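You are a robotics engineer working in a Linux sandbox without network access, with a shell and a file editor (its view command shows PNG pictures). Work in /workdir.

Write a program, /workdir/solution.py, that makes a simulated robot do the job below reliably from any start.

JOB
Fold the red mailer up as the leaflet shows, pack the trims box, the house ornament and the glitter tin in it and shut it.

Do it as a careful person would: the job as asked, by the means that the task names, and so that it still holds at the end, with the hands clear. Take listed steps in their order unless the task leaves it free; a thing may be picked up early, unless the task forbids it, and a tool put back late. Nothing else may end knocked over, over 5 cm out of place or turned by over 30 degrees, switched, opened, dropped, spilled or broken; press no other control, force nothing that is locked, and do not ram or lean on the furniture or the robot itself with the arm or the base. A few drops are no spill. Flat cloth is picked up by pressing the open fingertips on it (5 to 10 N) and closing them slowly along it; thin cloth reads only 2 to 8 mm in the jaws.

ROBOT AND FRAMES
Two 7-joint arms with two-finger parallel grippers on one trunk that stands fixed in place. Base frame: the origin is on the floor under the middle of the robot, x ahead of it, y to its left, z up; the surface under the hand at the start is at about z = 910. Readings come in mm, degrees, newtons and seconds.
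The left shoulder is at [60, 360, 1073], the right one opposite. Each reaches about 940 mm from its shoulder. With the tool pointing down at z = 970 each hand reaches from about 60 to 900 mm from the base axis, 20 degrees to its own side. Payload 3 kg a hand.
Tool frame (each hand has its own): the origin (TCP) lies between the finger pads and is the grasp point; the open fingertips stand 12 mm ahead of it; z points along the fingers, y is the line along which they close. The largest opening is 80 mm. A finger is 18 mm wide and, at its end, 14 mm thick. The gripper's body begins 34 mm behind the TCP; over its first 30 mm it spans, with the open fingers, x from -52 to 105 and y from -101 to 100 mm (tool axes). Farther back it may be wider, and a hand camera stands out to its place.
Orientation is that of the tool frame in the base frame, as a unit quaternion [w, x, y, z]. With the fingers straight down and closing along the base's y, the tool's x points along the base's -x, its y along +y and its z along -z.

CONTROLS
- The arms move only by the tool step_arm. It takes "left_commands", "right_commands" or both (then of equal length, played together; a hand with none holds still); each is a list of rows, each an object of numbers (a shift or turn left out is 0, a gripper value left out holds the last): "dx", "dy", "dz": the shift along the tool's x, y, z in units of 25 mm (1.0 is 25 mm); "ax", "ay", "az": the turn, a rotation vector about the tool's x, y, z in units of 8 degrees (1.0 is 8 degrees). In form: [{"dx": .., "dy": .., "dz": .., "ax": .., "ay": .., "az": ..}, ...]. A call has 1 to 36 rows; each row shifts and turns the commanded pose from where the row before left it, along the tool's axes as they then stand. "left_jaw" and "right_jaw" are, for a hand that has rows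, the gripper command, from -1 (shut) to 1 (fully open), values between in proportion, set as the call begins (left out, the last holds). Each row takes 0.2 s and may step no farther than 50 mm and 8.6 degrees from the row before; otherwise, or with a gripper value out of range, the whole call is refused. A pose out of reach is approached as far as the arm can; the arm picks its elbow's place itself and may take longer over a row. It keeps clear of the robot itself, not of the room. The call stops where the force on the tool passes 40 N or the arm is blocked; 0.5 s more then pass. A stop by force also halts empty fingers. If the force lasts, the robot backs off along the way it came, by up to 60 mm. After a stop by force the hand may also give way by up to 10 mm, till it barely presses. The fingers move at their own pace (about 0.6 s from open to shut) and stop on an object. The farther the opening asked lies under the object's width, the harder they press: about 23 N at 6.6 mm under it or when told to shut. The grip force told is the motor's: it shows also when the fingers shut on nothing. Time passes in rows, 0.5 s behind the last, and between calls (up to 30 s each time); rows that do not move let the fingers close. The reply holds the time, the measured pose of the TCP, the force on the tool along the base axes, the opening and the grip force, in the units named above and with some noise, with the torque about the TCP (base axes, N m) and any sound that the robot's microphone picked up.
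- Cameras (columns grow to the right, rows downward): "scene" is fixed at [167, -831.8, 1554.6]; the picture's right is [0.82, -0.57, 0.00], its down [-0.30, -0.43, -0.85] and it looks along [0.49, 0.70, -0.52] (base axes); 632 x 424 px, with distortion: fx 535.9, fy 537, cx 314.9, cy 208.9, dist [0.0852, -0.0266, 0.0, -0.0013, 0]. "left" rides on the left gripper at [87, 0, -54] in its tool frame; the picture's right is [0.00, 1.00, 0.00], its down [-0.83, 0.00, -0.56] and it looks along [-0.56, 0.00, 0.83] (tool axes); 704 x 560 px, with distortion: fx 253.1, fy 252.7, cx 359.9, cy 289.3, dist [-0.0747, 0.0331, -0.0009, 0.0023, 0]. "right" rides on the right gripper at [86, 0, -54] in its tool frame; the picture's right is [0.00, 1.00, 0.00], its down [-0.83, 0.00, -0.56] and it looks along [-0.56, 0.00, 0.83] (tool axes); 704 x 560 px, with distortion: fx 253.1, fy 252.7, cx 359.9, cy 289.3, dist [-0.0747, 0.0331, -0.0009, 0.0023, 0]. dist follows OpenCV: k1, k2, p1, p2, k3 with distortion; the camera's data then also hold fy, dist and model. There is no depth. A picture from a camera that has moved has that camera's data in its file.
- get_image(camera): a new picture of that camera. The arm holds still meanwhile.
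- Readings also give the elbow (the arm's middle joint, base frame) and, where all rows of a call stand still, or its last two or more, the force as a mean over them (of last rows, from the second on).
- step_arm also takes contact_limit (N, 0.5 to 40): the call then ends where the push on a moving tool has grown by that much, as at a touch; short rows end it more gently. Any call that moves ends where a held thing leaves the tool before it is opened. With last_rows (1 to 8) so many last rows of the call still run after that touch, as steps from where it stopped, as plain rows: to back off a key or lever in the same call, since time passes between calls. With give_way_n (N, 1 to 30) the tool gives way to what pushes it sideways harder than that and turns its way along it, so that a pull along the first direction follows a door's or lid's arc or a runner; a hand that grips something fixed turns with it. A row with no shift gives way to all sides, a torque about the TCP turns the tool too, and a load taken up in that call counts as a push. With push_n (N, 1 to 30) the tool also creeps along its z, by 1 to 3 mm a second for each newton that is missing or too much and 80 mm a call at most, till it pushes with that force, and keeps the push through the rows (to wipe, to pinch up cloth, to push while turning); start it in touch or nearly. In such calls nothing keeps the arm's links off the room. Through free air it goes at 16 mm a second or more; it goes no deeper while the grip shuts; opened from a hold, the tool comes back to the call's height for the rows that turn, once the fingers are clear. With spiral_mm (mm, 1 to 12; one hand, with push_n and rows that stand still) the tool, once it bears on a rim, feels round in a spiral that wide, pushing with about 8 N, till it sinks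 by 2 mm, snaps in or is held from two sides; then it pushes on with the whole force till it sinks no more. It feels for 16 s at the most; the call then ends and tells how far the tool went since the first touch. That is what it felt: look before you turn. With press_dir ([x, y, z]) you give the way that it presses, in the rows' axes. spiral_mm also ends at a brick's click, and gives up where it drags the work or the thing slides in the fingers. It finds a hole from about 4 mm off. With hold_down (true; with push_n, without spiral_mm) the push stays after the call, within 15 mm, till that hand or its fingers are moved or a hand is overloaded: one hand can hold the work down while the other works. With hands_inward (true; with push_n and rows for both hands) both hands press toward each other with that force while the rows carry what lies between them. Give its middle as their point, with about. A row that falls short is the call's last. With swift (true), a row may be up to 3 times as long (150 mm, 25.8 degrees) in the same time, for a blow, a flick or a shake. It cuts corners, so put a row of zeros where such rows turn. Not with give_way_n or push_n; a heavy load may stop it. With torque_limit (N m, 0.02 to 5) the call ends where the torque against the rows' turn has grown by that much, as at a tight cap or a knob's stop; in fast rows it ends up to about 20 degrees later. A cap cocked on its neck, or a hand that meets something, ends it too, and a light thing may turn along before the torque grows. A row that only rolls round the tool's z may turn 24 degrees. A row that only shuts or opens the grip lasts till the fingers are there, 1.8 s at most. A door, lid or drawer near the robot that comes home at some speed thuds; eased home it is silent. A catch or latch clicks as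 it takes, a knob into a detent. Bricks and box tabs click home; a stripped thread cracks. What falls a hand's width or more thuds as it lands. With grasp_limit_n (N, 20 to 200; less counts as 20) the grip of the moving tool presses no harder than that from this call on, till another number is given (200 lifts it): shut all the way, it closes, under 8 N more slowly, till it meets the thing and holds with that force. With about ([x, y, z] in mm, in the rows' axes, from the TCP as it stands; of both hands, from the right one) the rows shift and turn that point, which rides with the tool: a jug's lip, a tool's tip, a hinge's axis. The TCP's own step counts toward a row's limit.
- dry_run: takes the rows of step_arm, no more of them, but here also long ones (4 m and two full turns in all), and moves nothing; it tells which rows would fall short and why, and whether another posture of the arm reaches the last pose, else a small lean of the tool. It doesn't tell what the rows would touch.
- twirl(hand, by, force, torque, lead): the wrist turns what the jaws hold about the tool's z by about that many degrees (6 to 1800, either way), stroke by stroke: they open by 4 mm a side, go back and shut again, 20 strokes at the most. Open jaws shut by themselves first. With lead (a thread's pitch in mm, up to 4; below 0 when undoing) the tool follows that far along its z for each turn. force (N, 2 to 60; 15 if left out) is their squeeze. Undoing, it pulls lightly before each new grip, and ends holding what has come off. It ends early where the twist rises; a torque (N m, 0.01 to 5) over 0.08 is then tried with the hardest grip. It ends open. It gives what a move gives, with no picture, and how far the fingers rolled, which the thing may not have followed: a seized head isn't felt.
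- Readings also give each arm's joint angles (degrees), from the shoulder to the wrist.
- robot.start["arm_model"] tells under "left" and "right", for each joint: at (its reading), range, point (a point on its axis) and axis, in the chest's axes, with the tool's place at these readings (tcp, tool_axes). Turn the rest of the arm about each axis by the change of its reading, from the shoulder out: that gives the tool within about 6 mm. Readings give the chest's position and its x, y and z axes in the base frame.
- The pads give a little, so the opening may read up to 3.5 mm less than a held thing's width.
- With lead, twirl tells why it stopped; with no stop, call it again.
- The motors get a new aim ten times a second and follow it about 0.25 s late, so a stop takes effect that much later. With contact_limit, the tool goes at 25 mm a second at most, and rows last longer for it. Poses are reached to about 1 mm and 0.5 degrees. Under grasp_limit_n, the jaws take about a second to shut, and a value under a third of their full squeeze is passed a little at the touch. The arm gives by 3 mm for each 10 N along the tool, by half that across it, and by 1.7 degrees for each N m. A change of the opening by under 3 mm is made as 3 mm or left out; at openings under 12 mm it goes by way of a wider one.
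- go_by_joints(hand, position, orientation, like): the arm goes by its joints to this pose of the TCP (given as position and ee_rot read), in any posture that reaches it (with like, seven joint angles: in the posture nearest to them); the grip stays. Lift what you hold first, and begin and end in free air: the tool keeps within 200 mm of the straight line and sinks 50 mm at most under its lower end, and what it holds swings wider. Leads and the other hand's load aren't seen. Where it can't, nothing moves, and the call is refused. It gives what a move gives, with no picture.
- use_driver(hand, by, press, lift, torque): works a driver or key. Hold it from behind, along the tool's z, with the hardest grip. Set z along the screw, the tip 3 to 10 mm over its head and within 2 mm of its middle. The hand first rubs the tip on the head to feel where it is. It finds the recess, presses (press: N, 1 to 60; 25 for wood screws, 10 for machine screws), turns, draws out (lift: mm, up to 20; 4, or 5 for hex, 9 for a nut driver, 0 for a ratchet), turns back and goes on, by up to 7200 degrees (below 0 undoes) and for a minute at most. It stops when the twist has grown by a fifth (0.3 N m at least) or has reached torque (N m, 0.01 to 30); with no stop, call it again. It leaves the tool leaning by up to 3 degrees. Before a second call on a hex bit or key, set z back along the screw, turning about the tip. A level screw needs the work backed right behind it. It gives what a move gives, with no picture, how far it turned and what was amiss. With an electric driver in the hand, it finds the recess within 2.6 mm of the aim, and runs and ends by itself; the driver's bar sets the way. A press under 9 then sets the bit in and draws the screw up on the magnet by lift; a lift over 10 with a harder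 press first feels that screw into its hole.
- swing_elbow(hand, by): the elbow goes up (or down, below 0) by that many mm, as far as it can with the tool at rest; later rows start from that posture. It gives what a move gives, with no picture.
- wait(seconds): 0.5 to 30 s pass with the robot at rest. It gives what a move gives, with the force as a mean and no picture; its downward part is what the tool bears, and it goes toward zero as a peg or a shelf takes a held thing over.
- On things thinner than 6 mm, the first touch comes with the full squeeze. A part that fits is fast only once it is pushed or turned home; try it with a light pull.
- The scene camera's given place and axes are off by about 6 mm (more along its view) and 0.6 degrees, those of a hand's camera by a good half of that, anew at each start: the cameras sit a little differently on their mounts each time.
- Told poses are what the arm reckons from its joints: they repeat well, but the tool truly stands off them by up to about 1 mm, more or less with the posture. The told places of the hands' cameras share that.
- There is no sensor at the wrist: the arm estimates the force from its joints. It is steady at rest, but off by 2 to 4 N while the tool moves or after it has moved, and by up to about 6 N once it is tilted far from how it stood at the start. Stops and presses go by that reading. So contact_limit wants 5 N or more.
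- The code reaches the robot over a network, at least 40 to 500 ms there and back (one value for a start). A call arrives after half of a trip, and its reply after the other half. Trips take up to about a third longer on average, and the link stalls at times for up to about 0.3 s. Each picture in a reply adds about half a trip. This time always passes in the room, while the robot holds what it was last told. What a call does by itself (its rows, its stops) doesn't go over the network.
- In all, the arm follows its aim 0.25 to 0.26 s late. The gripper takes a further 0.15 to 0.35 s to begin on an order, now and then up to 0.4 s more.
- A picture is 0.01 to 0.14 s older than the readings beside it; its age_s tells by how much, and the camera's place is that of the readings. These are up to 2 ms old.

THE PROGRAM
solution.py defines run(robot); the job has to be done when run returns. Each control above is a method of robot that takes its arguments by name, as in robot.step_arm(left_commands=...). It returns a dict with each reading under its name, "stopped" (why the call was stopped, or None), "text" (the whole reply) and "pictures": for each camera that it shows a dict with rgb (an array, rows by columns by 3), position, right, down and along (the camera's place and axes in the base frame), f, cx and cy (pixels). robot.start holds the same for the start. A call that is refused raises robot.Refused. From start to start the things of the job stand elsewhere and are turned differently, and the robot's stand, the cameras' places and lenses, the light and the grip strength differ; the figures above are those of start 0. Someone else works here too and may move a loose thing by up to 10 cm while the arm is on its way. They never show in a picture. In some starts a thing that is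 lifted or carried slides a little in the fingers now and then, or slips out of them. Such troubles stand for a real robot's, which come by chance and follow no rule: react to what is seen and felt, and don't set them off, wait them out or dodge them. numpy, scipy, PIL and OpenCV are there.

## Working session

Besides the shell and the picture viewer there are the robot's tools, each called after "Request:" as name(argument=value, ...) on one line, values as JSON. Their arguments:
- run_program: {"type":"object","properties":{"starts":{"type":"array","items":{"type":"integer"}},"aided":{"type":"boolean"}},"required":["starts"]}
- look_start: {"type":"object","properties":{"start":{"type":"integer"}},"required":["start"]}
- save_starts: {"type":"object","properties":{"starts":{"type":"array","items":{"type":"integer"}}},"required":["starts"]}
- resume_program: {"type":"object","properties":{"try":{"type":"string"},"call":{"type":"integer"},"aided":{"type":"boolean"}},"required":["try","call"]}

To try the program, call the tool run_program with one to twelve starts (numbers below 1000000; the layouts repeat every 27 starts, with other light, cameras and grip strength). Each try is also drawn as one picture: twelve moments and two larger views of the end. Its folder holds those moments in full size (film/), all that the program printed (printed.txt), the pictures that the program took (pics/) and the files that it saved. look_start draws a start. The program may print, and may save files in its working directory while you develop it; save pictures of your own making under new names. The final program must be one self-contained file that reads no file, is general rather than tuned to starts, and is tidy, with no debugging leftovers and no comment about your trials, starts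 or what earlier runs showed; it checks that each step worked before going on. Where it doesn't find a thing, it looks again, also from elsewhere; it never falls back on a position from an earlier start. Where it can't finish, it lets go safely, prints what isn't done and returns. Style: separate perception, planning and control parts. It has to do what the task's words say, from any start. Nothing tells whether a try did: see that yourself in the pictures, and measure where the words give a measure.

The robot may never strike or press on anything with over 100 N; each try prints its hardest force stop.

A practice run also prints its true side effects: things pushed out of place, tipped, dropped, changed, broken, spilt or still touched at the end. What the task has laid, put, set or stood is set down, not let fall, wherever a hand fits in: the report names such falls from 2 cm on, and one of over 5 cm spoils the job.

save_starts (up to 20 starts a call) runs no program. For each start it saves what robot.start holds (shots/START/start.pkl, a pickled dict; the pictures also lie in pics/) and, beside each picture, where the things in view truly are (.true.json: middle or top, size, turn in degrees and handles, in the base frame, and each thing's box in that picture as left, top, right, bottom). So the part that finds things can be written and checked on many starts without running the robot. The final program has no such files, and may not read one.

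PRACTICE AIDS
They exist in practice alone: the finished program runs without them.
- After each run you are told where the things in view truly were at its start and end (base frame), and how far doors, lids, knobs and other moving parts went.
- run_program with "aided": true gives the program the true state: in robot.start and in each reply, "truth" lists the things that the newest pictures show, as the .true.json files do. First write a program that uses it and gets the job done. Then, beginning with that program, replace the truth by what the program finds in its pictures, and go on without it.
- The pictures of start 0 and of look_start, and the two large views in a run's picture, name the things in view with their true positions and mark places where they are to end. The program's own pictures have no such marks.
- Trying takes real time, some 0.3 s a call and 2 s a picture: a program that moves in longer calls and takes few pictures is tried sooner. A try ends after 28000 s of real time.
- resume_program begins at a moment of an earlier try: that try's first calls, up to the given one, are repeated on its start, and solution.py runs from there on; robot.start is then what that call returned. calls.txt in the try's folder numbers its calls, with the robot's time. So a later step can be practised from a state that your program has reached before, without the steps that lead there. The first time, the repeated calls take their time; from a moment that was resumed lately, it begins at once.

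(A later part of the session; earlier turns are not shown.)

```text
truly, parts that move: red mailer right lid wing turns from 90 (shut) to 0 (open) degrees: 0 at the start, -1.1 to 169.1 on the way, 89.5 at the end; red mailer lid turns from 90 (shut) to 0 (open) degrees: -0 at the start, -6.7 to 91.4 on the way, 91.4 at the end; red mailer right back ear turns from 90 (shut) to 0 (open) degrees: 0 at the start, -27.9 to 133.7 on the way, 89.5 at the end; red mailer back wall turns from 90 (shut) to 0 (open) degrees: -0 at the start, -1 to 149 on the way, 91.1 at the end; red mailer left wall top turns from 90 (shut) to 0 (open) degrees: 0 at the start, 0 to 99.2 on the way, 93.8 at the end; red mailer left outer wall turns from 90 (shut) to 0 (open) degrees: -0 at the start, -4.7 to 90.4 on the way, 89.6 at the end; red mailer left inner wall turns from 90 (shut) to 0 (open) degrees: 0 at the start, 0 to 105.2 on the way, 85.6 at the end; red mailer left back ear turns from 90 (shut) to 0 (open) degrees: 0 at the start, -27.9 to 134 on the way, 89.5 at the end
Trying to lay the blank out: stopped in row 5 (left hand): the force on the tool changed by as much as was asked.
The mailer is folded, packed and shut.

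start 178: the program ran to its end; ended at 1127 s after 689 calls; force stops 0; side effects: none; picture: runs/161_start178/film.png
truly, at the start (base frame, mm): red mailer middle [607.0, 12.0, 911.0], turned -52.0 degrees; trims box middle [613.0, -273.0, 919.0], turned 170.0 degrees; red mailer inside top [610.0, 15.0, 913.0], turned -52.0 degrees; house ornament middle [515.0, -197.0, 919.0], turned 136.0 degrees; glitter tin middle [749.0, -239.0, 919.0], turned 114.0 degrees; snowy tree middle [515.0, -407.0, 957.0], turned -90.0 degrees; red mailer left back ear middle [603.0, 159.0, 911.0], turned to 0.0 degrees (shut 90.0, open 0.0); red mailer left outer wall middle [526.0, 117.0, 911.0], turned to -0.0 degrees (shut 90.0, open 0.0); red mailer back wall middle [677.0, 66.0, 911.0], turned to -0.0 degrees (shut 90.0, open 0.0); red mailer left wall top middle [503.0, 147.0, 911.0], turned to 0.0 degrees (shut 90.0, open 0.0); red mailer left lid wing middle [676.0, 208.0, 911.0], turned to 0.0 degrees (shut 90.0, open 0.0); snowy tree middle [568.0, -460.0, 957.0], turned -90.0 degrees; red mailer lid middle [745.0, 119.0, 911.0], turned to -0.0 degrees (shut 90.0, open 0.0); red mailer left inner wall middle [481.0, 176.0, 911.0], turned to 0.0 degrees (shut 90.0, open 0.0); red mailer left front ear middle [466.0, 53.0, 911.0], turned to -0.0 degrees (shut 90.0, open 0.0); window wall middle [392.0, -440.0, 949.0], turned -135.0 degrees
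truly, at the end (base frame, mm): red mailer right wall top middle [519.0, -41.0, 980.0], turned to 86.3 degrees (shut 90.0, open 0.0); red mailer left wall top middle [518.0, 150.0, 980.0], turned to 89.4 degrees (shut 90.0, open 0.0); red mailer right front ear middle [488.0, -41.0, 944.0], turned to 89.5 degrees (shut 90.0, open 0.0); red mailer left front ear middle [487.0, 149.0, 944.0], turned to 89.5 degrees (shut 90.0, open 0.0); red mailer right lid wing middle [520.0, -32.0, 952.0], turned to 91.4 degrees (shut 90.0, open 0.0); red mailer left lid wing middle [519.0, 141.0, 952.0], turned to 91.7 degrees (shut 90.0, open 0.0); red mailer right outer wall middle [519.0, -44.0, 946.0], turned to 89.6 degrees (shut 90.0, open 0.0); red mailer left outer wall middle [518.0, 153.0, 946.0], turned to 89.6 degrees (shut 90.0, open 0.0); red mailer right inner wall middle [519.0, -37.0, 946.0], turned to 93.0 degrees (shut 90.0, open 0.0); red mailer left inner wall middle [518.0, 146.0, 946.0], turned to 90.0 degrees (shut 90.0, open 0.0); red mailer lid middle [519.0, 54.0, 977.0], turned to 91.4 degrees (shut 90.0, open 0.0); red mailer front wall middle [464.0, 54.0, 945.0], turned to 89.3 degrees (shut 90.0, open 0.0); dishwasher tablet middle [577.0, 314.0, 917.0], turned -49.0 degrees; red mailer back wall middle [572.0, 55.0, 946.0], turned to 91.1 degrees (shut 90.0, open 0.0); dishwasher tablet middle [585.0, 370.0, 917.0], turned -78.0 degrees; dishwasher program dial middle [403.0, 265.0, 797.0], turned to 0.0 degrees (shut 0.0, open 240.0)
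truly, parts that move: red mailer left back ear turns from 90 (shut) to 0 (open) degrees: 0 at the start, -25.4 to 131.2 on the way, 89.5 at the end; red mailer left outer wall turns from 90 (shut) to 0 (open) degrees: -0 at the start, -0 to 90.4 on the way, 89.6 at the end; red mailer back wall turns from 90 (shut) to 0 (open) degrees: -0 at the start, -0.1 to 147.8 on the way, 91.1 at the end; red mailer left wall top turns from 90 (shut) to 0 (open) degrees: 0 at the start, 0 to 99.1 on the way, 89.4 at the end; red mailer left lid wing turns from 90 (shut) to 0 (open) degrees: 0 at the start, -0.4 to 170.2 on the way, 91.7 at the end; red mailer lid turns from 90 (shut) to 0 (open) degrees: -0 at the start, -6.4 to 91.4 on the way, 91.4 at the end; red mailer left inner wall turns from 90 (shut) to 0 (open) degrees: 0 at the start, 0 to 109 on the way, 90 at the end; red mailer left front ear turns from 90 (shut) to 0 (open) degrees: -0 at the start, -30.2 to 124.9 on the way, 89.5 at the end
The mailer is folded, packed and shut.

start 179: the program ran to its end; ended at 1057 s after 623 calls; force stops 0; side effects: none; picture: runs/161_start179/film.png
truly, at the start (base frame, mm): red mailer middle [667.0, 75.0, 911.0], turned -53.0 degrees; trims box middle [633.0, -287.0, 919.0], turned 147.0 degrees; red mailer inside top [670.0, 78.0, 913.0], turned -53.0 degrees; house ornament middle [512.0, -226.0, 919.0], turned 91.0 degrees; glitter tin middle [638.0, -144.0, 919.0], turned -151.0 degrees; snowy tree middle [515.0, -357.0, 957.0], turned -90.0 degrees; red door gable middle [452.0, -450.0, 975.0], turned -135.0 degrees; snowy tree middle [568.0, -410.0, 957.0], turned -90.0 degrees; blue window gable middle [481.0, -479.0, 975.0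], turned -135.0 degrees; window wall middle [422.0, -420.0, 949.0], turned -135.0 degrees; window wall middle [392.0, -390.0, 949.0], turned -135.0 degrees; wall holder middle [437.0, -435.0, 919.0], turned -135.0 degrees; red mailer left outer wall middle [586.0, 181.0, 911.0], turned to -0.0 degrees (shut 90.0, open 0.0); red mailer left wall top middle [564.0, 210.0, 911.0], turned to 0.0 degrees (shut 90.0, open 0.0); red mailer left back ear middle [664.0, 222.0, 911.0], turned to 0.0 degrees (shut 90.0, open 0.0); red mailer left inner wall middle [541.0, 240.0, 911.0], turned to 0.0 degrees (shut 90.0, open 0.0)
truly, at the end (base frame, mm): red mailer left wall top middle [521.0, 185.0, 980.0], turned to 89.8 degrees (shut 90.0, open 0.0); red mailer right wall top middle [520.0, -5.0, 980.0], turned to 89.6 degrees (shut 90.0, open 0.0); red mailer right front ear middle [490.0, -5.0, 944.0], turned to 89.5 degrees (shut 90.0, open 0.0); red mailer left front ear middle [490.0, 185.0, 944.0], turned to 89.5 degrees (shut 90.0, open 0.0); red mailer right lid wing middle [522.0, 4.0, 952.0], turned to 91.3 degrees (shut 90.0, open 0.0); red mailer left lid wing middle [522.0, 177.0, 952.0], turned to 91.3 degrees (shut 90.0, open 0.0); red mailer right outer wall middle [520.0, -8.0, 946.0], turned to 89.6 degrees (shut 90.0, open 0.0); red mailer left outer wall middle [521.0, 189.0, 946.0], turned to 89.6 degrees (shut 90.0, open 0.0); red mailer right inner wall middle [520.0, -1.0, 946.0], turned to 89.8 degrees (shut 90.0, open 0.0); red mailer left inner wall middle [521.0, 182.0, 946.0], turned to 89.6 degrees (shut 90.0, open 0.0); red mailer lid middle [521.0, 90.0, 977.0], turned to 91.3 degrees (shut 90.0, open 0.0); red mailer front wall middle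 [466.0, 90.0, 945.0], turned to 89.3 degrees (shut 90.0, open 0.0); red mailer tuck flap middle [469.0, 90.0, 945.0], turned to 88.4 degrees (shut 90.0, open 0.0); dishwasher tablet middle [570.0, 360.0, 917.0], turned -66.0 degrees; dishwasher tablet middle [585.0, 420.0, 917.0], turned -78.0 degrees; dishwasher program dial middle [403.0, 315.0, 797.0], turned to 0.0 degrees (shut 0.0, open 240.0)
truly, parts that move: red mailer left outer wall turns from 90 (shut) to 0 (open) degrees: -0 at the start, -0 to 90.4 on the way, 89.6 at the end; red mailer left wall top turns from 90 (shut) to 0 (open) degrees: 0 at the start, 0 to 99.5 on the way, 89.8 at the end; red mailer left back ear turns from 90 (shut) to 0 (open) degrees: 0 at the start, -28.1 to 134.2 on the way, 89.5 at the end; red mailer left inner wall turns from 90 (shut) to 0 (open) degrees: 0 at the start, -0.1 to 107.3 on the way, 89.6 at the end; red mailer right front ear turns from 90 (shut) to 0 (open) degrees: -0 at the start, -27.9 to 123.7 on the way, 89.5 at the end; red mailer front wall turns from 90 (shut) to 0 (open) degrees: 0 at the start, 0 to 147.3 on the way, 89.3 at the end; red mailer left lid wing turns from 90 (shut) to 0 (open) degrees: 0 at the start, -0.5 to 170.6 on the way, 91.3 at the end; red mailer right outer wall turns from 90 (shut) to 0 (open) degrees: -0 at the start, -0.7 to 90.4 on the way, 89.6 at the end
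The mailer is folded, packed and shut.

start 180: the program ran to its end; ended at 1106 s after 700 calls; force stops 0; side effects: none; picture: runs/161_start180/film.png
truly, at the start (base frame, mm): red mailer middle [577.0, 135.0, 911.0], turned -74.0 degrees; trims box middle [751.0, -64.0, 919.0], turned -100.0 degrees; red mailer inside top [581.0, 136.0, 913.0], turned -74.0 degrees; house ornament middle [500.0, -110.0, 919.0], turned 30.0 degrees; glitter tin middle [661.0, -161.0, 919.0], turned -16.0 degrees; snowy tree middle [565.0, -257.0, 957.0], turned -90.0 degrees; red door gable middle [502.0, -350.0, 975.0], turned -135.0 degrees; snowy tree middle [618.0, -310.0, 957.0], turned -90.0 degrees; blue window gable middle [531.0, -380.0, 975.0], turned -135.0 degrees; window wall middle [472.0, -320.0, 949.0], turned -135.0 degrees; window wall middle [442.0, -290.0, 949.0], turned -135.0 degrees; red mailer left back ear middle [628.0, 273.0, 911.0], turned to 0.0 degrees (shut 90.0, open 0.0); red mailer left outer wall middle [541.0, 262.0, 911.0], turned to -0.0 degrees (shut 90.0, open 0.0); red mailer left wall top middle [530.0, 298.0, 911.0], turned to 0.0 degrees (shut 90.0, open 0.0); red mailer back wall middle [662.0, 159.0, 911.0], turned to -0.0 degrees (shut 90.0, open 0.0); wall holder middle [487.0, -335.0, 919.0], turned -135.0 degrees
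truly, at the end (base frame, mm): red mailer right wall top middle [563.0, 5.0, 980.0], turned to 87.7 degrees (shut 90.0, open 0.0); red mailer left wall top middle [559.0, 195.0, 980.0], turned to 90.3 degrees (shut 90.0, open 0.0); red mailer left front ear middle [529.0, 195.0, 944.0], turned to 89.5 degrees (shut 90.0, open 0.0); red mailer right lid wing middle [564.0, 13.0, 952.0], turned to 90.7 degrees (shut 90.0, open 0.0); red mailer left lid wing middle [561.0, 186.0, 952.0], turned to 91.6 degrees (shut 90.0, open 0.0); red mailer right outer wall middle [563.0, 2.0, 946.0], turned to 89.6 degrees (shut 90.0, open 0.0); red mailer left outer wall middle [559.0, 199.0, 946.0], turned to 89.6 degrees (shut 90.0, open 0.0); red mailer right inner wall middle [562.0, 9.0, 946.0], turned to 91.7 degrees (shut 90.0, open 0.0); red mailer left inner wall middle [559.0, 191.0, 946.0], turned to 89.1 degrees (shut 90.0, open 0.0); red mailer lid middle [561.0, 100.0, 977.0], turned to 91.5 degrees (shut 90.0, open 0.0); red mailer front wall middle [507.0, 99.0, 945.0], turned to 89.3 degrees (shut 90.0, open 0.0); red mailer tuck flap middle [510.0, 99.0, 944.0], turned to 88.1 degrees (shut 90.0, open 0.0); window wall middle [442.0, -290.0, 949.0], turned -135.0 degrees; red mailer back wall middle [614.0, 101.0, 946.0], turned to 91.0 degrees (shut 90.0, open 0.0); snowy tree middle [565.0, -255.0, 957.0], turned -90.0 degrees; window wall middle [472.0, -320.0, 949.0], turned -135.0 degrees
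truly, parts that move: red mailer left back ear turns from 90 (shut) to 0 (open) degrees: 0 at the start, -25.4 to 133.7 on the way, 89.5 at the end; red mailer left outer wall turns from 90 (shut) to 0 (open) degrees: -0 at the start, -0 to 90.3 on the way, 89.6 at the end; red mailer left wall top turns from 90 (shut) to 0 (open) degrees: 0 at the start, 0 to 99.3 on the way, 90.3 at the end; red mailer back wall turns from 90 (shut) to 0 (open) degrees: -0 at the start, -0 to 147.8 on the way, 91 at the end; red mailer right outer wall turns from 90 (shut) to 0 (open) degrees: -0 at the start, -1.3 to 90.4 on the way, 89.6 at the end; red mailer right wall top turns from 90 (shut) to 0 (open) degrees: 0 at the start, -0.5 to 97.7 on the way, 87.7 at the end; red mailer right inner wall turns from 90 (shut) to 0 (open) degrees: 0 at the start, 0 to 113.2 on the way, 91.7 at the end; red mailer right front ear turns from 90 (shut) to 0 (open) degrees: -0 at the start, -27.2 to 127.5 on the way, 89.5 at the end
The mailer is folded, packed and shut.

start 181: the program ran to its end; ended at 1269 s after 687 calls; force stops 0; side effects: none; picture: runs/161_start181/film.png
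truly, at the start (base frame, mm): red mailer middle [689.0, 215.0, 911.0], turned -141.0 degrees; trims box middle [748.0, -203.0, 919.0], turned -134.0 degrees; red mailer inside top [691.0, 212.0, 913.0], turned -141.0 degrees; house ornament middle [573.0, -214.0, 919.0], turned -128.0 degrees; glitter tin middle [601.0, -102.0, 919.0], turned -153.0 degrees; snowy tree middle [565.0, -307.0, 957.0], turned -90.0 degrees; red mailer right front ear middle [542.0, 208.0, 911.0], turned to -0.0 degrees (shut 90.0, open 0.0); window wall middle [442.0, -340.0, 949.0], turned -135.0 degrees; snowy tree middle [618.0, -360.0, 957.0], turned -90.0 degrees; window wall middle [472.0, -370.0, 949.0], turned -135.0 degrees; red door gable middle [502.0, -400.0, 975.0], turned -135.0 degrees; red mailer front wall middle [634.0, 284.0, 911.0], turned to 0.0 degrees (shut 90.0, open 0.0); red mailer right outer wall middle [586.0, 132.0, 911.0], turned to -0.0 degrees (shut 90.0, open 0.0); blue window gable middle [531.0, -430.0, 975.0], turned -135.0 degrees; red mailer right wall top middle [557.0, 109.0, 911.0], turned to 0.0 degrees (shut 90.0, open 0.0); wall holder middle [487.0, -385.0, 919.0], turned -135.0 degrees
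truly, at the end (base frame, mm): red mailer left wall top middle [561.0, 196.0, 980.0], turned to 89.3 degrees (shut 90.0, open 0.0); red mailer right wall top middle [563.0, 6.0, 980.0], turned to 89.0 degrees (shut 90.0, open 0.0); red mailer right front ear middle [532.0, 6.0, 944.0], turned to 89.5 degrees (shut 90.0, open 0.0); red mailer right lid wing middle [564.0, 15.0, 952.0], turned to 92.7 degrees (shut 90.0, open 0.0); red mailer left lid wing middle [562.0, 187.0, 952.0], turned to 93.4 degrees (shut 90.0, open 0.0); red mailer right outer wall middle [563.0, 3.0, 946.0], turned to 89.6 degrees (shut 90.0, open 0.0); red mailer left outer wall middle [561.0, 200.0, 946.0], turned to 89.6 degrees (shut 90.0, open 0.0); red mailer left inner wall middle [561.0, 193.0, 946.0], turned to 90.1 degrees (shut 90.0, open 0.0); red mailer right inner wall middle [563.0, 10.0, 946.0], turned to 90.4 degrees (shut 90.0, open 0.0); red mailer lid middle [562.0, 101.0, 978.0], turned to 91.1 degrees (shut 90.0, open 0.0); red mailer front wall middle [507.0, 101.0, 945.0], turned to 89.3 degrees (shut 90.0, open 0.0); red mailer tuck flap middle [510.0, 101.0, 945.0], turned to 88.5 degrees (shut 90.0, open 0.0); red mailer back wall middle [615.0, 102.0, 946.0], turned to 91.1 degrees (shut 90.0, open 0.0); dishwasher tablet middle [620.0, 410.0, 917.0], turned -66.0 degrees; window wall middle [442.0, -340.0, 949.0], turned -135.0 degrees; snowy tree middle [565.0, -307.0, 957.0], turned -90.0 degrees
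truly, parts that move: red mailer right front ear turns from 90 (shut) to 0 (open) degrees: -0 at the start, -43.6 to 122.4 on the way, 89.5 at the end; red mailer front wall turns from 90 (shut) to 0 (open) degrees: 0 at the start, 0 to 151.3 on the way, 89.3 at the end; red mailer right outer wall turns from 90 (shut) to 0 (open) degrees: -0 at the start, -1.4 to 90.4 on the way, 89.6 at the end; red mailer right wall top turns from 90 (shut) to 0 (open) degrees: 0 at the start, -0.6 to 99 on the way, 89 at the end; red mailer right back ear turns from 90 (shut) to 0 (open) degrees: 0 at the start, -25.4 to 132.6 on the way, 89.5 at the end; red mailer right lid wing turns from 90 (shut) to 0 (open) degrees: 0 at the start, -1.4 to 170 on the way, 92.7 at the end; red mailer left front ear turns from 90 (shut) to 0 (open) degrees: -0 at the start, -43.6 to 127 on the way, 89.5 at the end; red mailer right inner wall turns from 90 (shut) to 0 (open) degrees: 0 at the start, 0 to 109 on the way, 90.4 at the end
The mailer is folded, packed and shut.

start 182: the program ran to its end; ended at 1131 s after 640 calls; force stops 0; side effects: none; picture: runs/161_start182/film.png
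truly, at the start (base frame, mm): red mailer middle [583.0, 140.0, 911.0], turned -72.0 degrees; trims box middle [739.0, -168.0, 919.0], turned -164.0 degrees; red mailer inside top [587.0, 142.0, 913.0], turned -72.0 degrees; house ornament middle [503.0, -93.0, 919.0], turned 23.0 degrees; glitter tin middle [610.0, -235.0, 919.0], turned 158.0 degrees; red mailer left outer wall middle [541.0, 266.0, 911.0], turned to -0.0 degrees (shut 90.0, open 0.0); red mailer left front ear middle [463.0, 226.0, 911.0], turned to -0.0 degrees (shut 90.0, open 0.0); red door gable middle [502.0, -400.0, 975.0], turned -135.0 degrees; red mailer left wall top middle [530.0, 302.0, 911.0], turned to 0.0 degrees (shut 90.0, open 0.0); blue window gable middle [531.0, -429.0, 975.0], turned -135.0 degrees; snowy tree middle [565.0, -307.0, 957.0], turned -90.0 degrees; snowy tree middle [618.0, -360.0, 957.0], turned -90.0 degrees; red mailer left inner wall middle [518.0, 337.0, 911.0], turned to 0.0 degrees (shut 90.0, open 0.0); window wall middle [472.0, -370.0, 949.0], turned -135.0 degrees; red mailer left back ear middle [628.0, 280.0, 911.0], turned to 0.0 degrees (shut 90.0, open 0.0); red mailer front wall middle [499.0, 113.0, 911.0], turned to 0.0 degrees (shut 90.0, open 0.0)
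truly, at the end (base frame, mm): red mailer left wall top middle [559.0, 195.0, 980.0], turned to 88.8 degrees (shut 90.0, open 0.0); red mailer right wall top middle [561.0, 5.0, 980.0], turned to 89.9 degrees (shut 90.0, open 0.0); red mailer left front ear middle [528.0, 195.0, 944.0], turned to 89.5 degrees (shut 90.0, open 0.0); red mailer left lid wing middle [560.0, 186.0, 953.0], turned to 92.9 degrees (shut 90.0, open 0.0); red mailer right lid wing middle [561.0, 14.0, 953.0], turned to 92.8 degrees (shut 90.0, open 0.0); red mailer left outer wall middle [559.0, 199.0, 946.0], turned to 89.6 degrees (shut 90.0, open 0.0); red mailer right outer wall middle [561.0, 1.0, 946.0], turned to 89.6 degrees (shut 90.0, open 0.0); red mailer left inner wall middle [559.0, 191.0, 946.0], turned to 90.6 degrees (shut 90.0, open 0.0); red mailer right inner wall middle [561.0, 9.0, 946.0], turned to 89.5 degrees (shut 90.0, open 0.0); red mailer lid middle [560.0, 100.0, 978.0], turned to 90.0 degrees (shut 90.0, open 0.0); red mailer tuck flap middle [508.0, 100.0, 947.0], turned to 89.7 degrees (shut 90.0, open 0.0); red mailer front wall middle [505.0, 100.0, 945.0], turned to 89.2 degrees (shut 90.0, open 0.0); red mailer back wall middle [613.0, 100.0, 946.0], turned to 91.1 degrees (shut 90.0, open 0.0); dishwasher tablet middle [620.0, 410.0, 917.0], turned -66.0 degrees; window wall middle [442.0, -340.0, 949.0], turned -135.0 degrees; snowy tree middle [565.0, -307.0, 957.0], turned -90.0 degrees
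truly, parts that move: red mailer left outer wall turns from 90 (shut) to 0 (open) degrees: -0 at the start, -0.2 to 90.4 on the way, 89.6 at the end; red mailer left front ear turns from 90 (shut) to 0 (open) degrees: -0 at the start, -33.1 to 124.3 on the way, 89.5 at the end; red mailer left wall top turns from 90 (shut) to 0 (open) degrees: 0 at the start, 0 to 99.2 on the way, 88.8 at the end; red mailer left inner wall turns from 90 (shut) to 0 (open) degrees: 0 at the start, 0 to 108.7 on the way, 90.6 at the end; red mailer left back ear turns from 90 (shut) to 0 (open) degrees: 0 at the start, -25.6 to 134.6 on the way, 89.5 at the end; red mailer front wall turns from 90 (shut) to 0 (open) degrees: 0 at the start, 0 to 148.7 on the way, 89.2 at the end; red mailer right outer wall turns from 90 (shut) to 0 (open) degrees: -0 at the start, -1.8 to 90.4 on the way, 89.6 at the end; red mailer right wall top turns from 90 (shut) to 0 (open) degrees: 0 at the start, -0.6 to 99 on the way, 89.9 at the end
The mailer is folded, packed and shut.

start 183: the program ran to its end; ended at 1052 s after 714 calls; force stops 0; side effects: none; picture: runs/161_start183/film.png
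truly, at the start (base frame, mm): red mailer middle [642.0, 96.0, 911.0], turned -112.0 degrees; trims box middle [776.0, -183.0, 919.0], turned -64.0 degrees; red mailer inside top [646.0, 95.0, 913.0], turned -112.0 degrees; house ornament middle [574.0, -223.0, 919.0], turned -178.0 degrees; glitter tin middle [656.0, -157.0, 919.0], turned 144.0 degrees; window wall middle [492.0, -340.0, 949.0], turned -135.0 degrees; window wall middle [522.0, -370.0, 949.0], turned -135.0 degrees; red mailer right inner wall middle [566.0, -96.0, 911.0], turned to 0.0 degrees (shut 90.0, open 0.0); snowy tree middle [615.0, -307.0, 957.0], turned -90.0 degrees; red door gable middle [552.0, -400.0, 975.0], turned -135.0 degrees; red mailer right wall top middle [580.0, -62.0, 911.0], turned to 0.0 degrees (shut 90.0, open 0.0); wall holder middle [537.0, -385.0, 919.0], turned -135.0 degrees; blue window gable middle [581.0, -430.0, 975.0], turned -135.0 degrees; red mailer right outer wall middle [593.0, -27.0, 911.0], turned to -0.0 degrees (shut 90.0, open 0.0); red mailer left front ear middle [606.0, 239.0, 911.0], turned to -0.0 degrees (shut 90.0, open 0.0); snowy tree middle [668.0, -360.0, 957.0], turned -90.0 degrees
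truly, at the end (base frame, mm): red mailer right wall top middle [571.0, 5.0, 980.0], turned to 88.1 degrees (shut 90.0, open 0.0); red mailer left wall top middle [570.0, 195.0, 980.0], turned to 88.7 degrees (shut 90.0, open 0.0); red mailer right lid wing middle [573.0, 13.0, 952.0], turned to 90.3 degrees (shut 90.0, open 0.0); red mailer left lid wing middle [572.0, 187.0, 952.0], turned to 90.4 degrees (shut 90.0, open 0.0); red mailer right outer wall middle [571.0, 1.0, 946.0], turned to 89.6 degrees (shut 90.0, open 0.0); red mailer left outer wall middle [570.0, 198.0, 946.0], turned to 89.6 degrees (shut 90.0, open 0.0); red mailer right inner wall middle [571.0, 8.0, 946.0], turned to 91.3 degrees (shut 90.0, open 0.0); red mailer left inner wall middle [570.0, 191.0, 946.0], turned to 90.7 degrees (shut 90.0, open 0.0); red mailer lid middle [571.0, 100.0, 977.0], turned to 91.4 degrees (shut 90.0, open 0.0); red mailer front wall middle [516.0, 100.0, 945.0], turned to 89.3 degrees (shut 90.0, open 0.0); red mailer tuck flap middle [519.0, 100.0, 944.0], turned to 88.2 degrees (shut 90.0, open 0.0); window wall middle [492.0, -340.0, 949.0], turned -135.0 degrees; dishwasher tablet middle [670.0, 410.0, 917.0], turned -66.0 degrees; snowy tree middle [615.0, -307.0, 957.0], turned -90.0 degrees; dishwasher program dial middle [503.0, 365.0, 797.0], turned to 0.0 degrees (shut 0.0, open 240.0); window wall middle [522.0, -370.0, 949.0], turned -135.0 degrees
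truly, parts that move: red mailer right inner wall turns from 90 (shut) to 0 (open) degrees: 0 at the start, 0 to 111.9 on the way, 91.3 at the end; red mailer right wall top turns from 90 (shut) to 0 (open) degrees: 0 at the start, -0.5 to 98.7 on the way, 88.1 at the end; red mailer right outer wall turns from 90 (shut) to 0 (open) degrees: -0 at the start, -1.6 to 90.3 on the way, 89.6 at the end; red mailer left front ear turns from 90 (shut) to 0 (open) degrees: -0 at the start, -28.1 to 123.2 on the way, 89.5 at the end; red mailer right back ear turns from 90 (shut) to 0 (open) degrees: 0 at the start, -30.9 to 135.5 on the way, 89.5 at the end; red mailer left outer wall turns from 90 (shut) to 0 (open) degrees: -0 at the start, -0 to 90.4 on the way, 89.6 at the end; red mailer left wall top turns from 90 (shut) to 0 (open) degrees: 0 at the start, 0 to 99.3 on the way, 88.7 at the end; red mailer left inner wall turns from 90 (shut) to 0 (open) degrees: 0 at the start, 0 to 110.6 on the way, 90.7 at the end
Trying to pack the house ornament: the thing left the fingers.
The mailer is folded, packed and shut.

start 184: the program ran to its end; ended at 1093 s after 739 calls; force stops 0; side effects: none; picture: runs/161_start184/film.png
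truly, at the start (base frame, mm): red mailer middle [647.0, -16.0, 911.0], turned 2.0 degrees; trims box middle [730.0, -216.0, 919.0], turned 93.0 degrees; red mailer inside top [647.0, -12.0, 913.0], turned 2.0 degrees; house ornament middle [531.0, -289.0, 919.0], turned -9.0 degrees; glitter tin middle [609.0, -327.0, 919.0], turned -101.0 degrees; window wall middle [442.0, -440.0, 949.0], turned -135.0 degrees; red door gable middle [502.0, -500.0, 975.0], turned -135.0 degrees; red mailer left back ear middle [525.0, 67.0, 911.0], turned to 0.0 degrees (shut 90.0, open 0.0); window wall middle [472.0, -470.0, 949.0], turned -135.0 degrees; red mailer left lid wing middle [529.0, 155.0, 911.0], turned to 0.0 degrees (shut 90.0, open 0.0); red mailer left wall top middle [477.0, -21.0, 911.0], turned to -0.0 degrees (shut 90.0, open 0.0); snowy tree middle [565.0, -407.0, 957.0], turned -90.0 degrees; blue window gable middle [531.0, -529.0, 975.0], turned -135.0 degrees; red mailer left outer wall middle [515.0, -20.0, 911.0], turned to -0.0 degrees (shut 90.0, open 0.0); red mailer left inner wall middle [441.0, -22.0, 911.0], turned to -0.0 degrees (shut 90.0, open 0.0); wall holder middle [487.0, -485.0, 919.0], turned -135.0 degrees
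truly, at the end (base frame, mm): red mailer right wall top middle [565.0, -41.0, 980.0], turned to 87.7 degrees (shut 90.0, open 0.0); red mailer left wall top middle [566.0, 150.0, 980.0], turned to 89.0 degrees (shut 90.0, open 0.0); red mailer right front ear middle [535.0, -41.0, 944.0], turned to 89.5 degrees (shut 90.0, open 0.0); red mailer right lid wing middle [567.0, -32.0, 952.0], turned to 90.9 degrees (shut 90.0, open 0.0); red mailer right outer wall middle [565.0, -44.0, 946.0], turned to 89.6 degrees (shut 90.0, open 0.0); red mailer right inner wall middle [565.0, -37.0, 946.0], turned to 91.7 degrees (shut 90.0, open 0.0); red mailer left lid wing middle [568.0, 141.0, 952.0], turned to 90.4 degrees (shut 90.0, open 0.0); red mailer left outer wall middle [566.0, 153.0, 946.0], turned to 89.6 degrees (shut 90.0, open 0.0); red mailer left inner wall middle [566.0, 146.0, 946.0], turned to 90.4 degrees (shut 90.0, open 0.0); red mailer lid middle [566.0, 54.0, 977.0], turned to 91.4 degrees (shut 90.0, open 0.0); red mailer front wall middle [511.0, 55.0, 945.0], turned to 89.3 degrees (shut 90.0, open 0.0); dishwasher tablet middle [622.0, 311.0, 917.0], turned -62.0 degrees; dishwasher tablet middle [635.0, 370.0, 917.0], turned -78.0 degrees; dishwasher tablet middle [620.0, 430.0, 917.0], turned -90.0 degrees; dishwasher program dial middle [453.0, 265.0, 797.0], turned to 0.0 degrees (shut 0.0, open 240.0); dishwasher start button middle [462.0, -18.0, 791.0], slid to -0.0 (shut 0.0, open 2.0)
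truly, parts that move: red mailer left back ear turns from 90 (shut) to 0 (open) degrees: 0 at the start, -26 to 132 on the way, 89.5 at the end; red mailer left lid wing turns from 90 (shut) to 0 (open) degrees: 0 at the start, -0.3 to 169.5 on the way, 90.4 at the end; red mailer left wall top turns from 90 (shut) to 0 (open) degrees: -0 at the start, -0 to 99.2 on the way, 89 at the end; red mailer left outer wall turns from 90 (shut) to 0 (open) degrees: -0 at the start, -0.9 to 90.4 on the way, 89.6 at the end; red mailer left inner wall turns from 90 (shut) to 0 (open) degrees: -0 at the start, -0 to 109.2 on the way, 90.4 at the end; red mailer front wall turns from 90 (shut) to 0 (open) degrees: 0 at the start, 0 to 147.5 on the way, 89.3 at the end; red mailer lid turns from 90 (shut) to 0 (open) degrees: -0 at the start, -6.6 to 91.4 on the way, 91.4 at the end; red mailer tuck flap turns from 90 (shut) to 0 (open) degrees: -0 at the start, -0 to 112.4 on the way, 88.2 at the end
Trying to pack the house ornament: the thing left the fingers.
The mailer is folded, packed and shut.

start 185: the program ran to its end; ended at 1181 s after 827 calls; force stops 0; side effects: none; picture: runs/161_start185/film.png
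truly, at the start (base frame, mm): red mailer middle [628.0, 181.0, 911.0], turned -97.0 degrees; trims box middle [765.0, -149.0, 919.0], turned 122.0 degrees; red mailer inside top [632.0, 181.0, 913.0], turned -97.0 degrees; house ornament middle [514.0, -57.0, 919.0], turned -169.0 degrees; glitter tin middle [560.0, -164.0, 919.0], turned 8.0 degrees; red mailer left front ear middle [557.0, 310.0, 911.0], turned to -0.0 degrees (shut 90.0, open 0.0); red mailer front wall middle [541.0, 192.0, 911.0], turned to 0.0 degrees (shut 90.0, open 0.0); red door gable middle [502.0, -350.0, 975.0], turned -135.0 degrees; red mailer left outer wall middle [645.0, 313.0, 911.0], turned to -0.0 degrees (shut 90.0, open 0.0); blue window gable middle [531.0, -380.0, 975.0], turned -135.0 degrees; snowy tree middle [565.0, -257.0, 957.0], turned -90.0 degrees; red mailer left wall top middle [650.0, 350.0, 911.0], turned to 0.0 degrees (shut 90.0, open 0.0); window wall middle [472.0, -320.0, 949.0], turned -135.0 degrees; window wall middle [442.0, -290.0, 949.0], turned -135.0 degrees; snowy tree middle [618.0, -310.0, 957.0], turned -90.0 degrees; red mailer left inner wall middle [654.0, 386.0, 911.0], turned to 0.0 degrees (shut 90.0, open 0.0)
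truly, at the end (base frame, mm): red mailer left wall top middle [560.0, 197.0, 980.0], turned to 89.6 degrees (shut 90.0, open 0.0); red mailer right wall top middle [562.0, 7.0, 980.0], turned to 86.6 degrees (shut 90.0, open 0.0); red mailer left front ear middle [530.0, 197.0, 944.0], turned to 89.5 degrees (shut 90.0, open 0.0); red mailer right front ear middle [531.0, 7.0, 944.0], turned to 89.5 degrees (shut 90.0, open 0.0); red mailer left lid wing middle [562.0, 188.0, 953.0], turned to 91.7 degrees (shut 90.0, open 0.0); red mailer right lid wing middle [563.0, 15.0, 953.0], turned to 89.1 degrees (shut 90.0, open 0.0); red mailer left outer wall middle [560.0, 200.0, 946.0], turned to 89.6 degrees (shut 90.0, open 0.0); red mailer right outer wall middle [562.0, 3.0, 946.0], turned to 89.6 degrees (shut 90.0, open 0.0); red mailer right inner wall middle [562.0, 11.0, 946.0], turned to 92.8 degrees (shut 90.0, open 0.0); red mailer left inner wall middle [560.0, 193.0, 946.0], turned to 89.8 degrees (shut 90.0, open 0.0); red mailer lid middle [561.0, 102.0, 978.0], turned to 90.7 degrees (shut 90.0, open 0.0); red mailer front wall middle [506.0, 102.0, 945.0], turned to 89.2 degrees (shut 90.0, open 0.0); red mailer tuck flap middle [509.0, 102.0, 946.0], turned to 88.9 degrees (shut 90.0, open 0.0); window wall middle [442.0, -290.0, 949.0], turned -135.0 degrees; snowy tree middle [565.0, -257.0, 957.0], turned -90.0 degrees; window wall middle [472.0, -320.0, 949.0], turned -135.0 degrees
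truly, parts that move: red mailer left front ear turns from 90 (shut) to 0 (open) degrees: -0 at the start, -28 to 126.3 on the way, 89.5 at the end; red mailer front wall turns from 90 (shut) to 0 (open) degrees: 0 at the start, 0 to 147.5 on the way, 89.2 at the end; red mailer left outer wall turns from 90 (shut) to 0 (open) degrees: -0 at the start, -0.7 to 90.3 on the way, 89.6 at the end; red mailer left wall top turns from 90 (shut) to 0 (open) degrees: 0 at the start, 0 to 99.3 on the way, 89.6 at the end; red mailer left inner wall turns from 90 (shut) to 0 (open) degrees: 0 at the start, 0 to 109.1 on the way, 89.8 at the end; red mailer right wall top turns from 90 (shut) to 0 (open) degrees: 0 at the start, -0.6 to 88.9 on the way, 86.6 at the end; red mailer right outer wall turns from 90 (shut) to 0 (open) degrees: -0 at the start, -0.3 to 90.5 on the way, 89.6 at the end; red mailer right inner wall turns from 90 (shut) to 0 (open) degrees: 0 at the start, 0 to 124 on the way, 92.8 at the end
The mailer is folded, packed and shut.

start 186: the program ran to its end; ended at 1033 s after 735 calls; force stops 0; side effects: none; picture: runs/161_start186/film.png
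truly, at the start (base frame, mm): red mailer middle [682.0, 166.0, 911.0], turned 37.0 degrees; trims box middle [818.0, -157.0, 919.0], turned 36.0 degrees; red mailer inside top [679.0, 169.0, 913.0], turned 37.0 degrees; house ornament middle [577.0, -154.0, 919.0], turned 165.0 degrees; glitter tin middle [672.0, -57.0, 919.0], turned 79.0 degrees; red mailer left lid wing middle [488.0, 238.0, 911.0], turned to 0.0 degrees (shut 90.0, open 0.0); red door gable middle [552.0, -350.0, 975.0], turned -135.0 degrees; window wall middle [492.0, -290.0, 949.0], turned -135.0 degrees; red mailer left back ear middle [535.0, 164.0, 911.0], turned to 0.0 degrees (shut 90.0, open 0.0); window wall middle [522.0, -320.0, 949.0], turned -135.0 degrees; blue window gable middle [581.0, -379.0, 975.0], turned -135.0 degrees; snowy tree middle [615.0, -257.0, 957.0], turned -90.0 degrees; red mailer lid middle [578.0, 305.0, 911.0], turned to -0.0 degrees (shut 90.0, open 0.0); snowy tree middle [668.0, -310.0, 957.0], turned -90.0 degrees; red mailer back wall middle [629.0, 236.0, 911.0], turned to -0.0 degrees (shut 90.0, open 0.0); red mailer tuck flap middle [528.0, 372.0, 911.0], turned to -0.0 degrees (shut 90.0, open 0.0)
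truly, at the end (base frame, mm): red mailer right wall top middle [577.0, 4.0, 980.0], turned to 88.6 degrees (shut 90.0, open 0.0); red mailer left wall top middle [575.0, 195.0, 980.0], turned to 90.2 degrees (shut 90.0, open 0.0); red mailer right lid wing middle [579.0, 13.0, 952.0], turned to 90.5 degrees (shut 90.0, open 0.0); red mailer right outer wall middle [577.0, 1.0, 946.0], turned to 89.6 degrees (shut 90.0, open 0.0); red mailer left lid wing middle [577.0, 186.0, 952.0], turned to 90.0 degrees (shut 90.0, open 0.0); red mailer right inner wall middle [577.0, 8.0, 946.0], turned to 90.8 degrees (shut 90.0, open 0.0); red mailer left outer wall middle [575.0, 198.0, 946.0], turned to 89.6 degrees (shut 90.0, open 0.0); red mailer left inner wall middle [575.0, 191.0, 946.0], turned to 89.2 degrees (shut 90.0, open 0.0); red mailer lid middle [576.0, 99.0, 977.0], turned to 91.4 degrees (shut 90.0, open 0.0); red mailer front wall middle [522.0, 99.0, 945.0], turned to 89.3 degrees (shut 90.0, open 0.0); window wall middle [492.0, -290.0, 949.0], turned -135.0 degrees; snowy tree middle [615.0, -257.0, 957.0], turned -90.0 degrees; window wall middle [522.0, -320.0, 949.0], turned -135.0 degrees; red door gable middle [552.0, -350.0, 975.0], turned -135.0 degrees; wall holder middle [537.0, -335.0, 919.0], turned -135.0 degrees; dishwasher tablet middle [670.0, 460.0, 917.0], turned -66.0 degrees
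truly, parts that move: red mailer left lid wing turns from 90 (shut) to 0 (open) degrees: 0 at the start, -0.9 to 170.6 on the way, 90 at the end; red mailer left back ear turns from 90 (shut) to 0 (open) degrees: 0 at the start, -29.8 to 134 on the way, 89.5 at the end; red mailer lid turns from 90 (shut) to 0 (open) degrees: -0 at the start, -6.6 to 91.4 on the way, 91.4 at the end; red mailer back wall turns from 90 (shut) to 0 (open) degrees: -0 at the start, -0.4 to 149.5 on the way, 91.1 at the end; red mailer tuck flap turns from 90 (shut) to 0 (open) degrees: -0 at the start, -0 to 111.2 on the way, 88.2 at the end; red mailer left front ear turns from 90 (shut) to 0 (open) degrees: -0 at the start, -31.8 to 124.7 on the way, 89.5 at the end; red mailer right lid wing turns from 90 (shut) to 0 (open) degrees: 0 at the start, -1.3 to 172 on the way, 90.5 at the end; red mailer left outer wall turns from 90 (shut) to 0 (open) degrees: -0 at the start, -4.8 to 90.3 on the way, 89.6 at the end
The mailer is folded, packed and shut.
```

```bash
cd /workdir && ls runs/161_start176 runs/161_start176/film | head -50; tail -n 130 runs/161_start176/calls.txt | cut -c1-220 | head -130
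```

```text
runs/161_start176:
calls.txt
film
film.png
pics
printed.txt
solution.py

runs/161_start176/film:
00_0s.png
01_35s.png
02_87s.png
03_129s.png
04_191s.png
05_301s.png
06_416s.png
07_600s.png
08_693s.png
09_775s.png
10_889s.png
11_990s.png
303 445.2 s dry_run
304 448.3 s step_arm
305 448.4 s dry_run
306 449.6 s step_arm
307 449.7 s dry_run
308 450.8 s step_arm
309 450.9 s dry_run
310 454.8 s step_arm
311 456.6 s step_arm
312 456.8 s dry_run
313 459.8 s step_arm
314 460.0 s get_image
315 460.2 s get_image
316 478.0 s dry_run
317 480.2 s step_arm
318 480.4 s dry_run
319 482.6 s step_arm
320 482.8 s get_image
321 483.0 s get_image
322 483.3 s get_image
323 513.5 s dry_run
324 515.7 s step_arm
325 515.9 s dry_run
326 518.1 s step_arm
327 518.3 s get_image
328 518.5 s get_image
329 538.6 s dry_run
330 540.9 s step_arm
331 541.0 s dry_run
332 543.3 s step_arm
333 543.4 s get_image
334 543.8 s get_image
335 544.0 s get_image
336 574.3 s dry_run
337 576.5 s step_arm
338 576.7 s dry_run
339 578.9 s step_arm
340 579.1 s get_image
341 579.3 s get_image
342 594.5 s dry_run
343 596.8 s step_arm
344 596.9 s dry_run
345 599.2 s step_arm
346 599.3 s get_image
347 599.6 s get_image
348 599.9 s get_image
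349 630.1 s dry_run
350 632.3 s step_arm
351 632.5 s dry_run
352 634.7 s step_arm
353 634.9 s get_image
354 635.1 s get_image
355 652.9 s dry_run
356 655.1 s step_arm
357 655.3 s dry_run
358 657.5 s step_arm
359 657.7 s get_image
360 657.9 s get_image
361 658.2 s get_image
362 688.4 s dry_run
363 690.7 s step_arm
364 690.8 s dry_run
365 693.0 s step_arm
366 693.2 s get_image
367 693.5 s get_image
368 708.9 s dry_run
369 711.1 s step_arm
370 711.3 s dry_run
371 713.5 s step_arm
372 713.6 s get_image
373 713.9 s get_image
374 714.2 s get_image
375 744.4 s dry_run
376 746.7 s step_arm
377 746.8 s dry_run
378 749.1 s step_arm
379 749.2 s get_image
380 749.5 s get_image
381 769.8 s dry_run
382 772.0 s step_arm
383 772.2 s dry_run
384 774.4 s step_arm
385 774.6 s get_image
386 774.8 s get_image
387 775.1 s get_image
388 805.3 s dry_run
389 807.5 s step_arm
390 807.7 s dry_run
391 810.0 s step_arm
392 810.1 s get_image
393 810.4 s get_image
394 826.3 s dry_run
395 828.5 s step_arm
396 828.7 s dry_run
397 831.0 s step_arm
398 831.1 s get_image
399 831.4 s get_image
400 831.6 s get_image
401 861.8 s dry_run
402 864.1 s step_arm
403 864.2 s dry_run
404 866.5 s step_arm
405 866.6 s get_image
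406 866.9 s get_image
407 884.0 s dry_run
408 886.3 s step_arm
409 886.4 s dry_run
410 888.7 s step_arm
411 888.8 s get_image
412 889.1 s get_image
413 889.4 s get_image
414 919.6 s dry_run
415 921.8 s step_arm
416 922.0 s dry_run
417 924.2 s step_arm
418 924.4 s get_image
419 924.6 s get_image
420 945.0 s dry_run
421 947.2 s step_arm
422 947.4 s dry_run
423 949.6 s step_arm
424 949.8 s get_image
425 950.0 s get_image
426 950.3 s get_image
427 982.4 s step_arm
428 982.6 s dry_run
429 985.6 s step_arm
430 987.7 s step_arm
431 987.8 s dry_run
432 990.3 s step_arm
```

View /workdir/runs/161_start176/film.png

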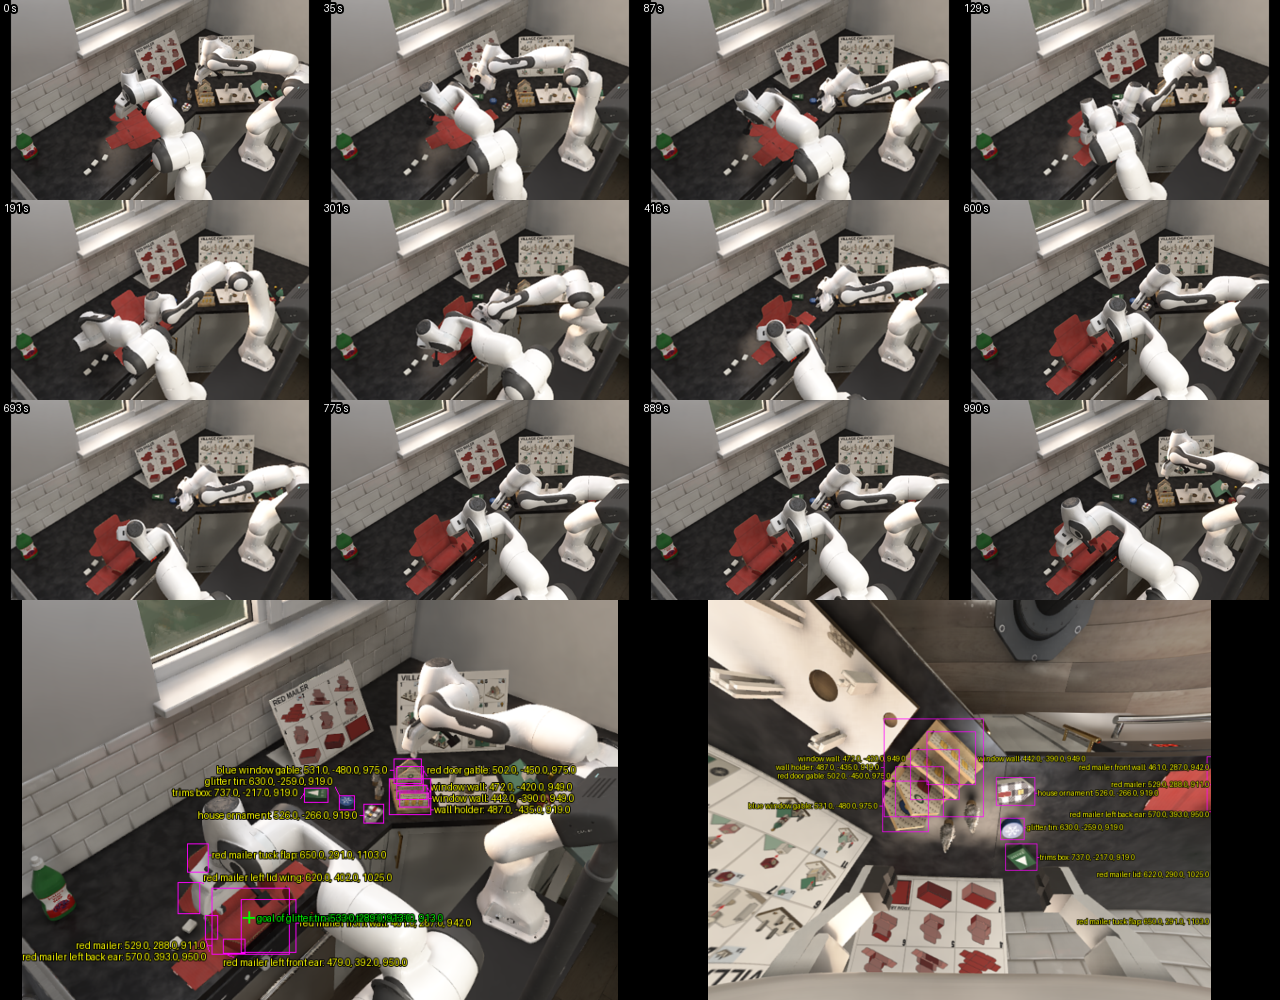

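```bash
cd /workdir && cat runs/161_start176/printed.txt | head; sed -n 255,316p runs/161_start176/calls.txt | cut -c1-200; ls runs/161_start176/pics | grep png | sed -n 30,70p | tr '\n' ' '
```

```text
Trying to roll the right wall in: stopped in row 11 (left hand): the force on the tool passed its limit at 48 N (the readings are from after the stop).
Trying to roll the right wall in: the mailer isn't seen as it should be.
Trying to roll the right wall in: the mailer isn't seen as it should be.
Trying to roll the right wall in: the mailer isn't seen as it should be.
Trying to roll the right wall in: the mailer isn't seen as it should be.
Trying to roll the right wall in: the mailer isn't seen as it should be.
Trying to roll the right wall in: the mailer isn't seen as it should be.
Trying to roll the right wall in: the mailer isn't seen as it should be.
Trying to roll the right wall in: the mailer isn't seen as it should be.
Trying to roll the right wall in: the mailer isn't seen as it should be.
255 385.4 s step_arm
256 385.6 s dry_run
257 387.2 s step_arm
258 389.3 s step_arm
259 389.5 s dry_run
260 394.1 s step_arm
261 395.1 s step_arm
262 396.2 s step_arm
263 396.3 s dry_run
264 398.6 s step_arm
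265 400.2 s step_arm
266 401.3 s step_arm
267 401.4 s dry_run
268 402.4 s step_arm
269 404.1 s step_arm
270 405.2 s step_arm
271 405.4 s dry_run
272 409.2 s step_arm
273 411.8 s go_by_joints
274 411.9 s dry_run
275 415.6 s step_arm
276 415.8 s get_image
277 416.0 s get_image
278 416.5 s dry_run
279 419.2 s step_arm
280 419.4 s dry_run
281 421.4 s step_arm
282 421.6 s get_image
283 421.9 s dry_run
284 423.6 s step_arm
285 425.4 s step_arm
286 425.6 s dry_run
287 428.4 s step_arm
288 428.6 s dry_run
289 429.8 s step_arm
290 430.0 s dry_run
291 432.6 s step_arm
292 434.1 s step_arm
293 434.2 s dry_run
294 437.0 s step_arm
295 437.2 s dry_run
296 438.4 s step_arm
297 438.6 s dry_run
298 440.2 s step_arm
299 440.4 s dry_run
300 442.9 s step_arm
301 443.0 s dry_run
302 445.1 s step_arm
303 445.2 s dry_run
304 448.3 s step_arm
305 448.4 s dry_run
306 449.6 s step_arm
307 449.7 s dry_run
308 450.8 s step_arm
309 450.9 s dry_run
310 454.8 s step_arm
311 456.6 s step_arm
312 456.8 s dry_run
313 459.8 s step_arm
314 460.0 s get_image
315 460.2 s get_image
316 478.0 s dry_run
081_left.png 093_left.png 123_right.png 124_left.png 134_right.png 198_right.png 199_left.png 204_right.png 214_right.png 215_left.png 220_right.png 264_right.png 266_left.png 271_left.png 314_right.png 315_left.png 321_left.png 354_right.png 355_left.png 361_right.png 362_left.png 363_scene.png 369_right.png 370_left.png 376_right.png 377_left.png 378_scene.png 384_right.png 385_left.png 390_right.png 391_left.png 392_scene.png 398_right.png 399_left.png 404_right.png 405_left.png 406_scene.png 412_right.png 413_left.png 418_right.png 419_left.png 
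```

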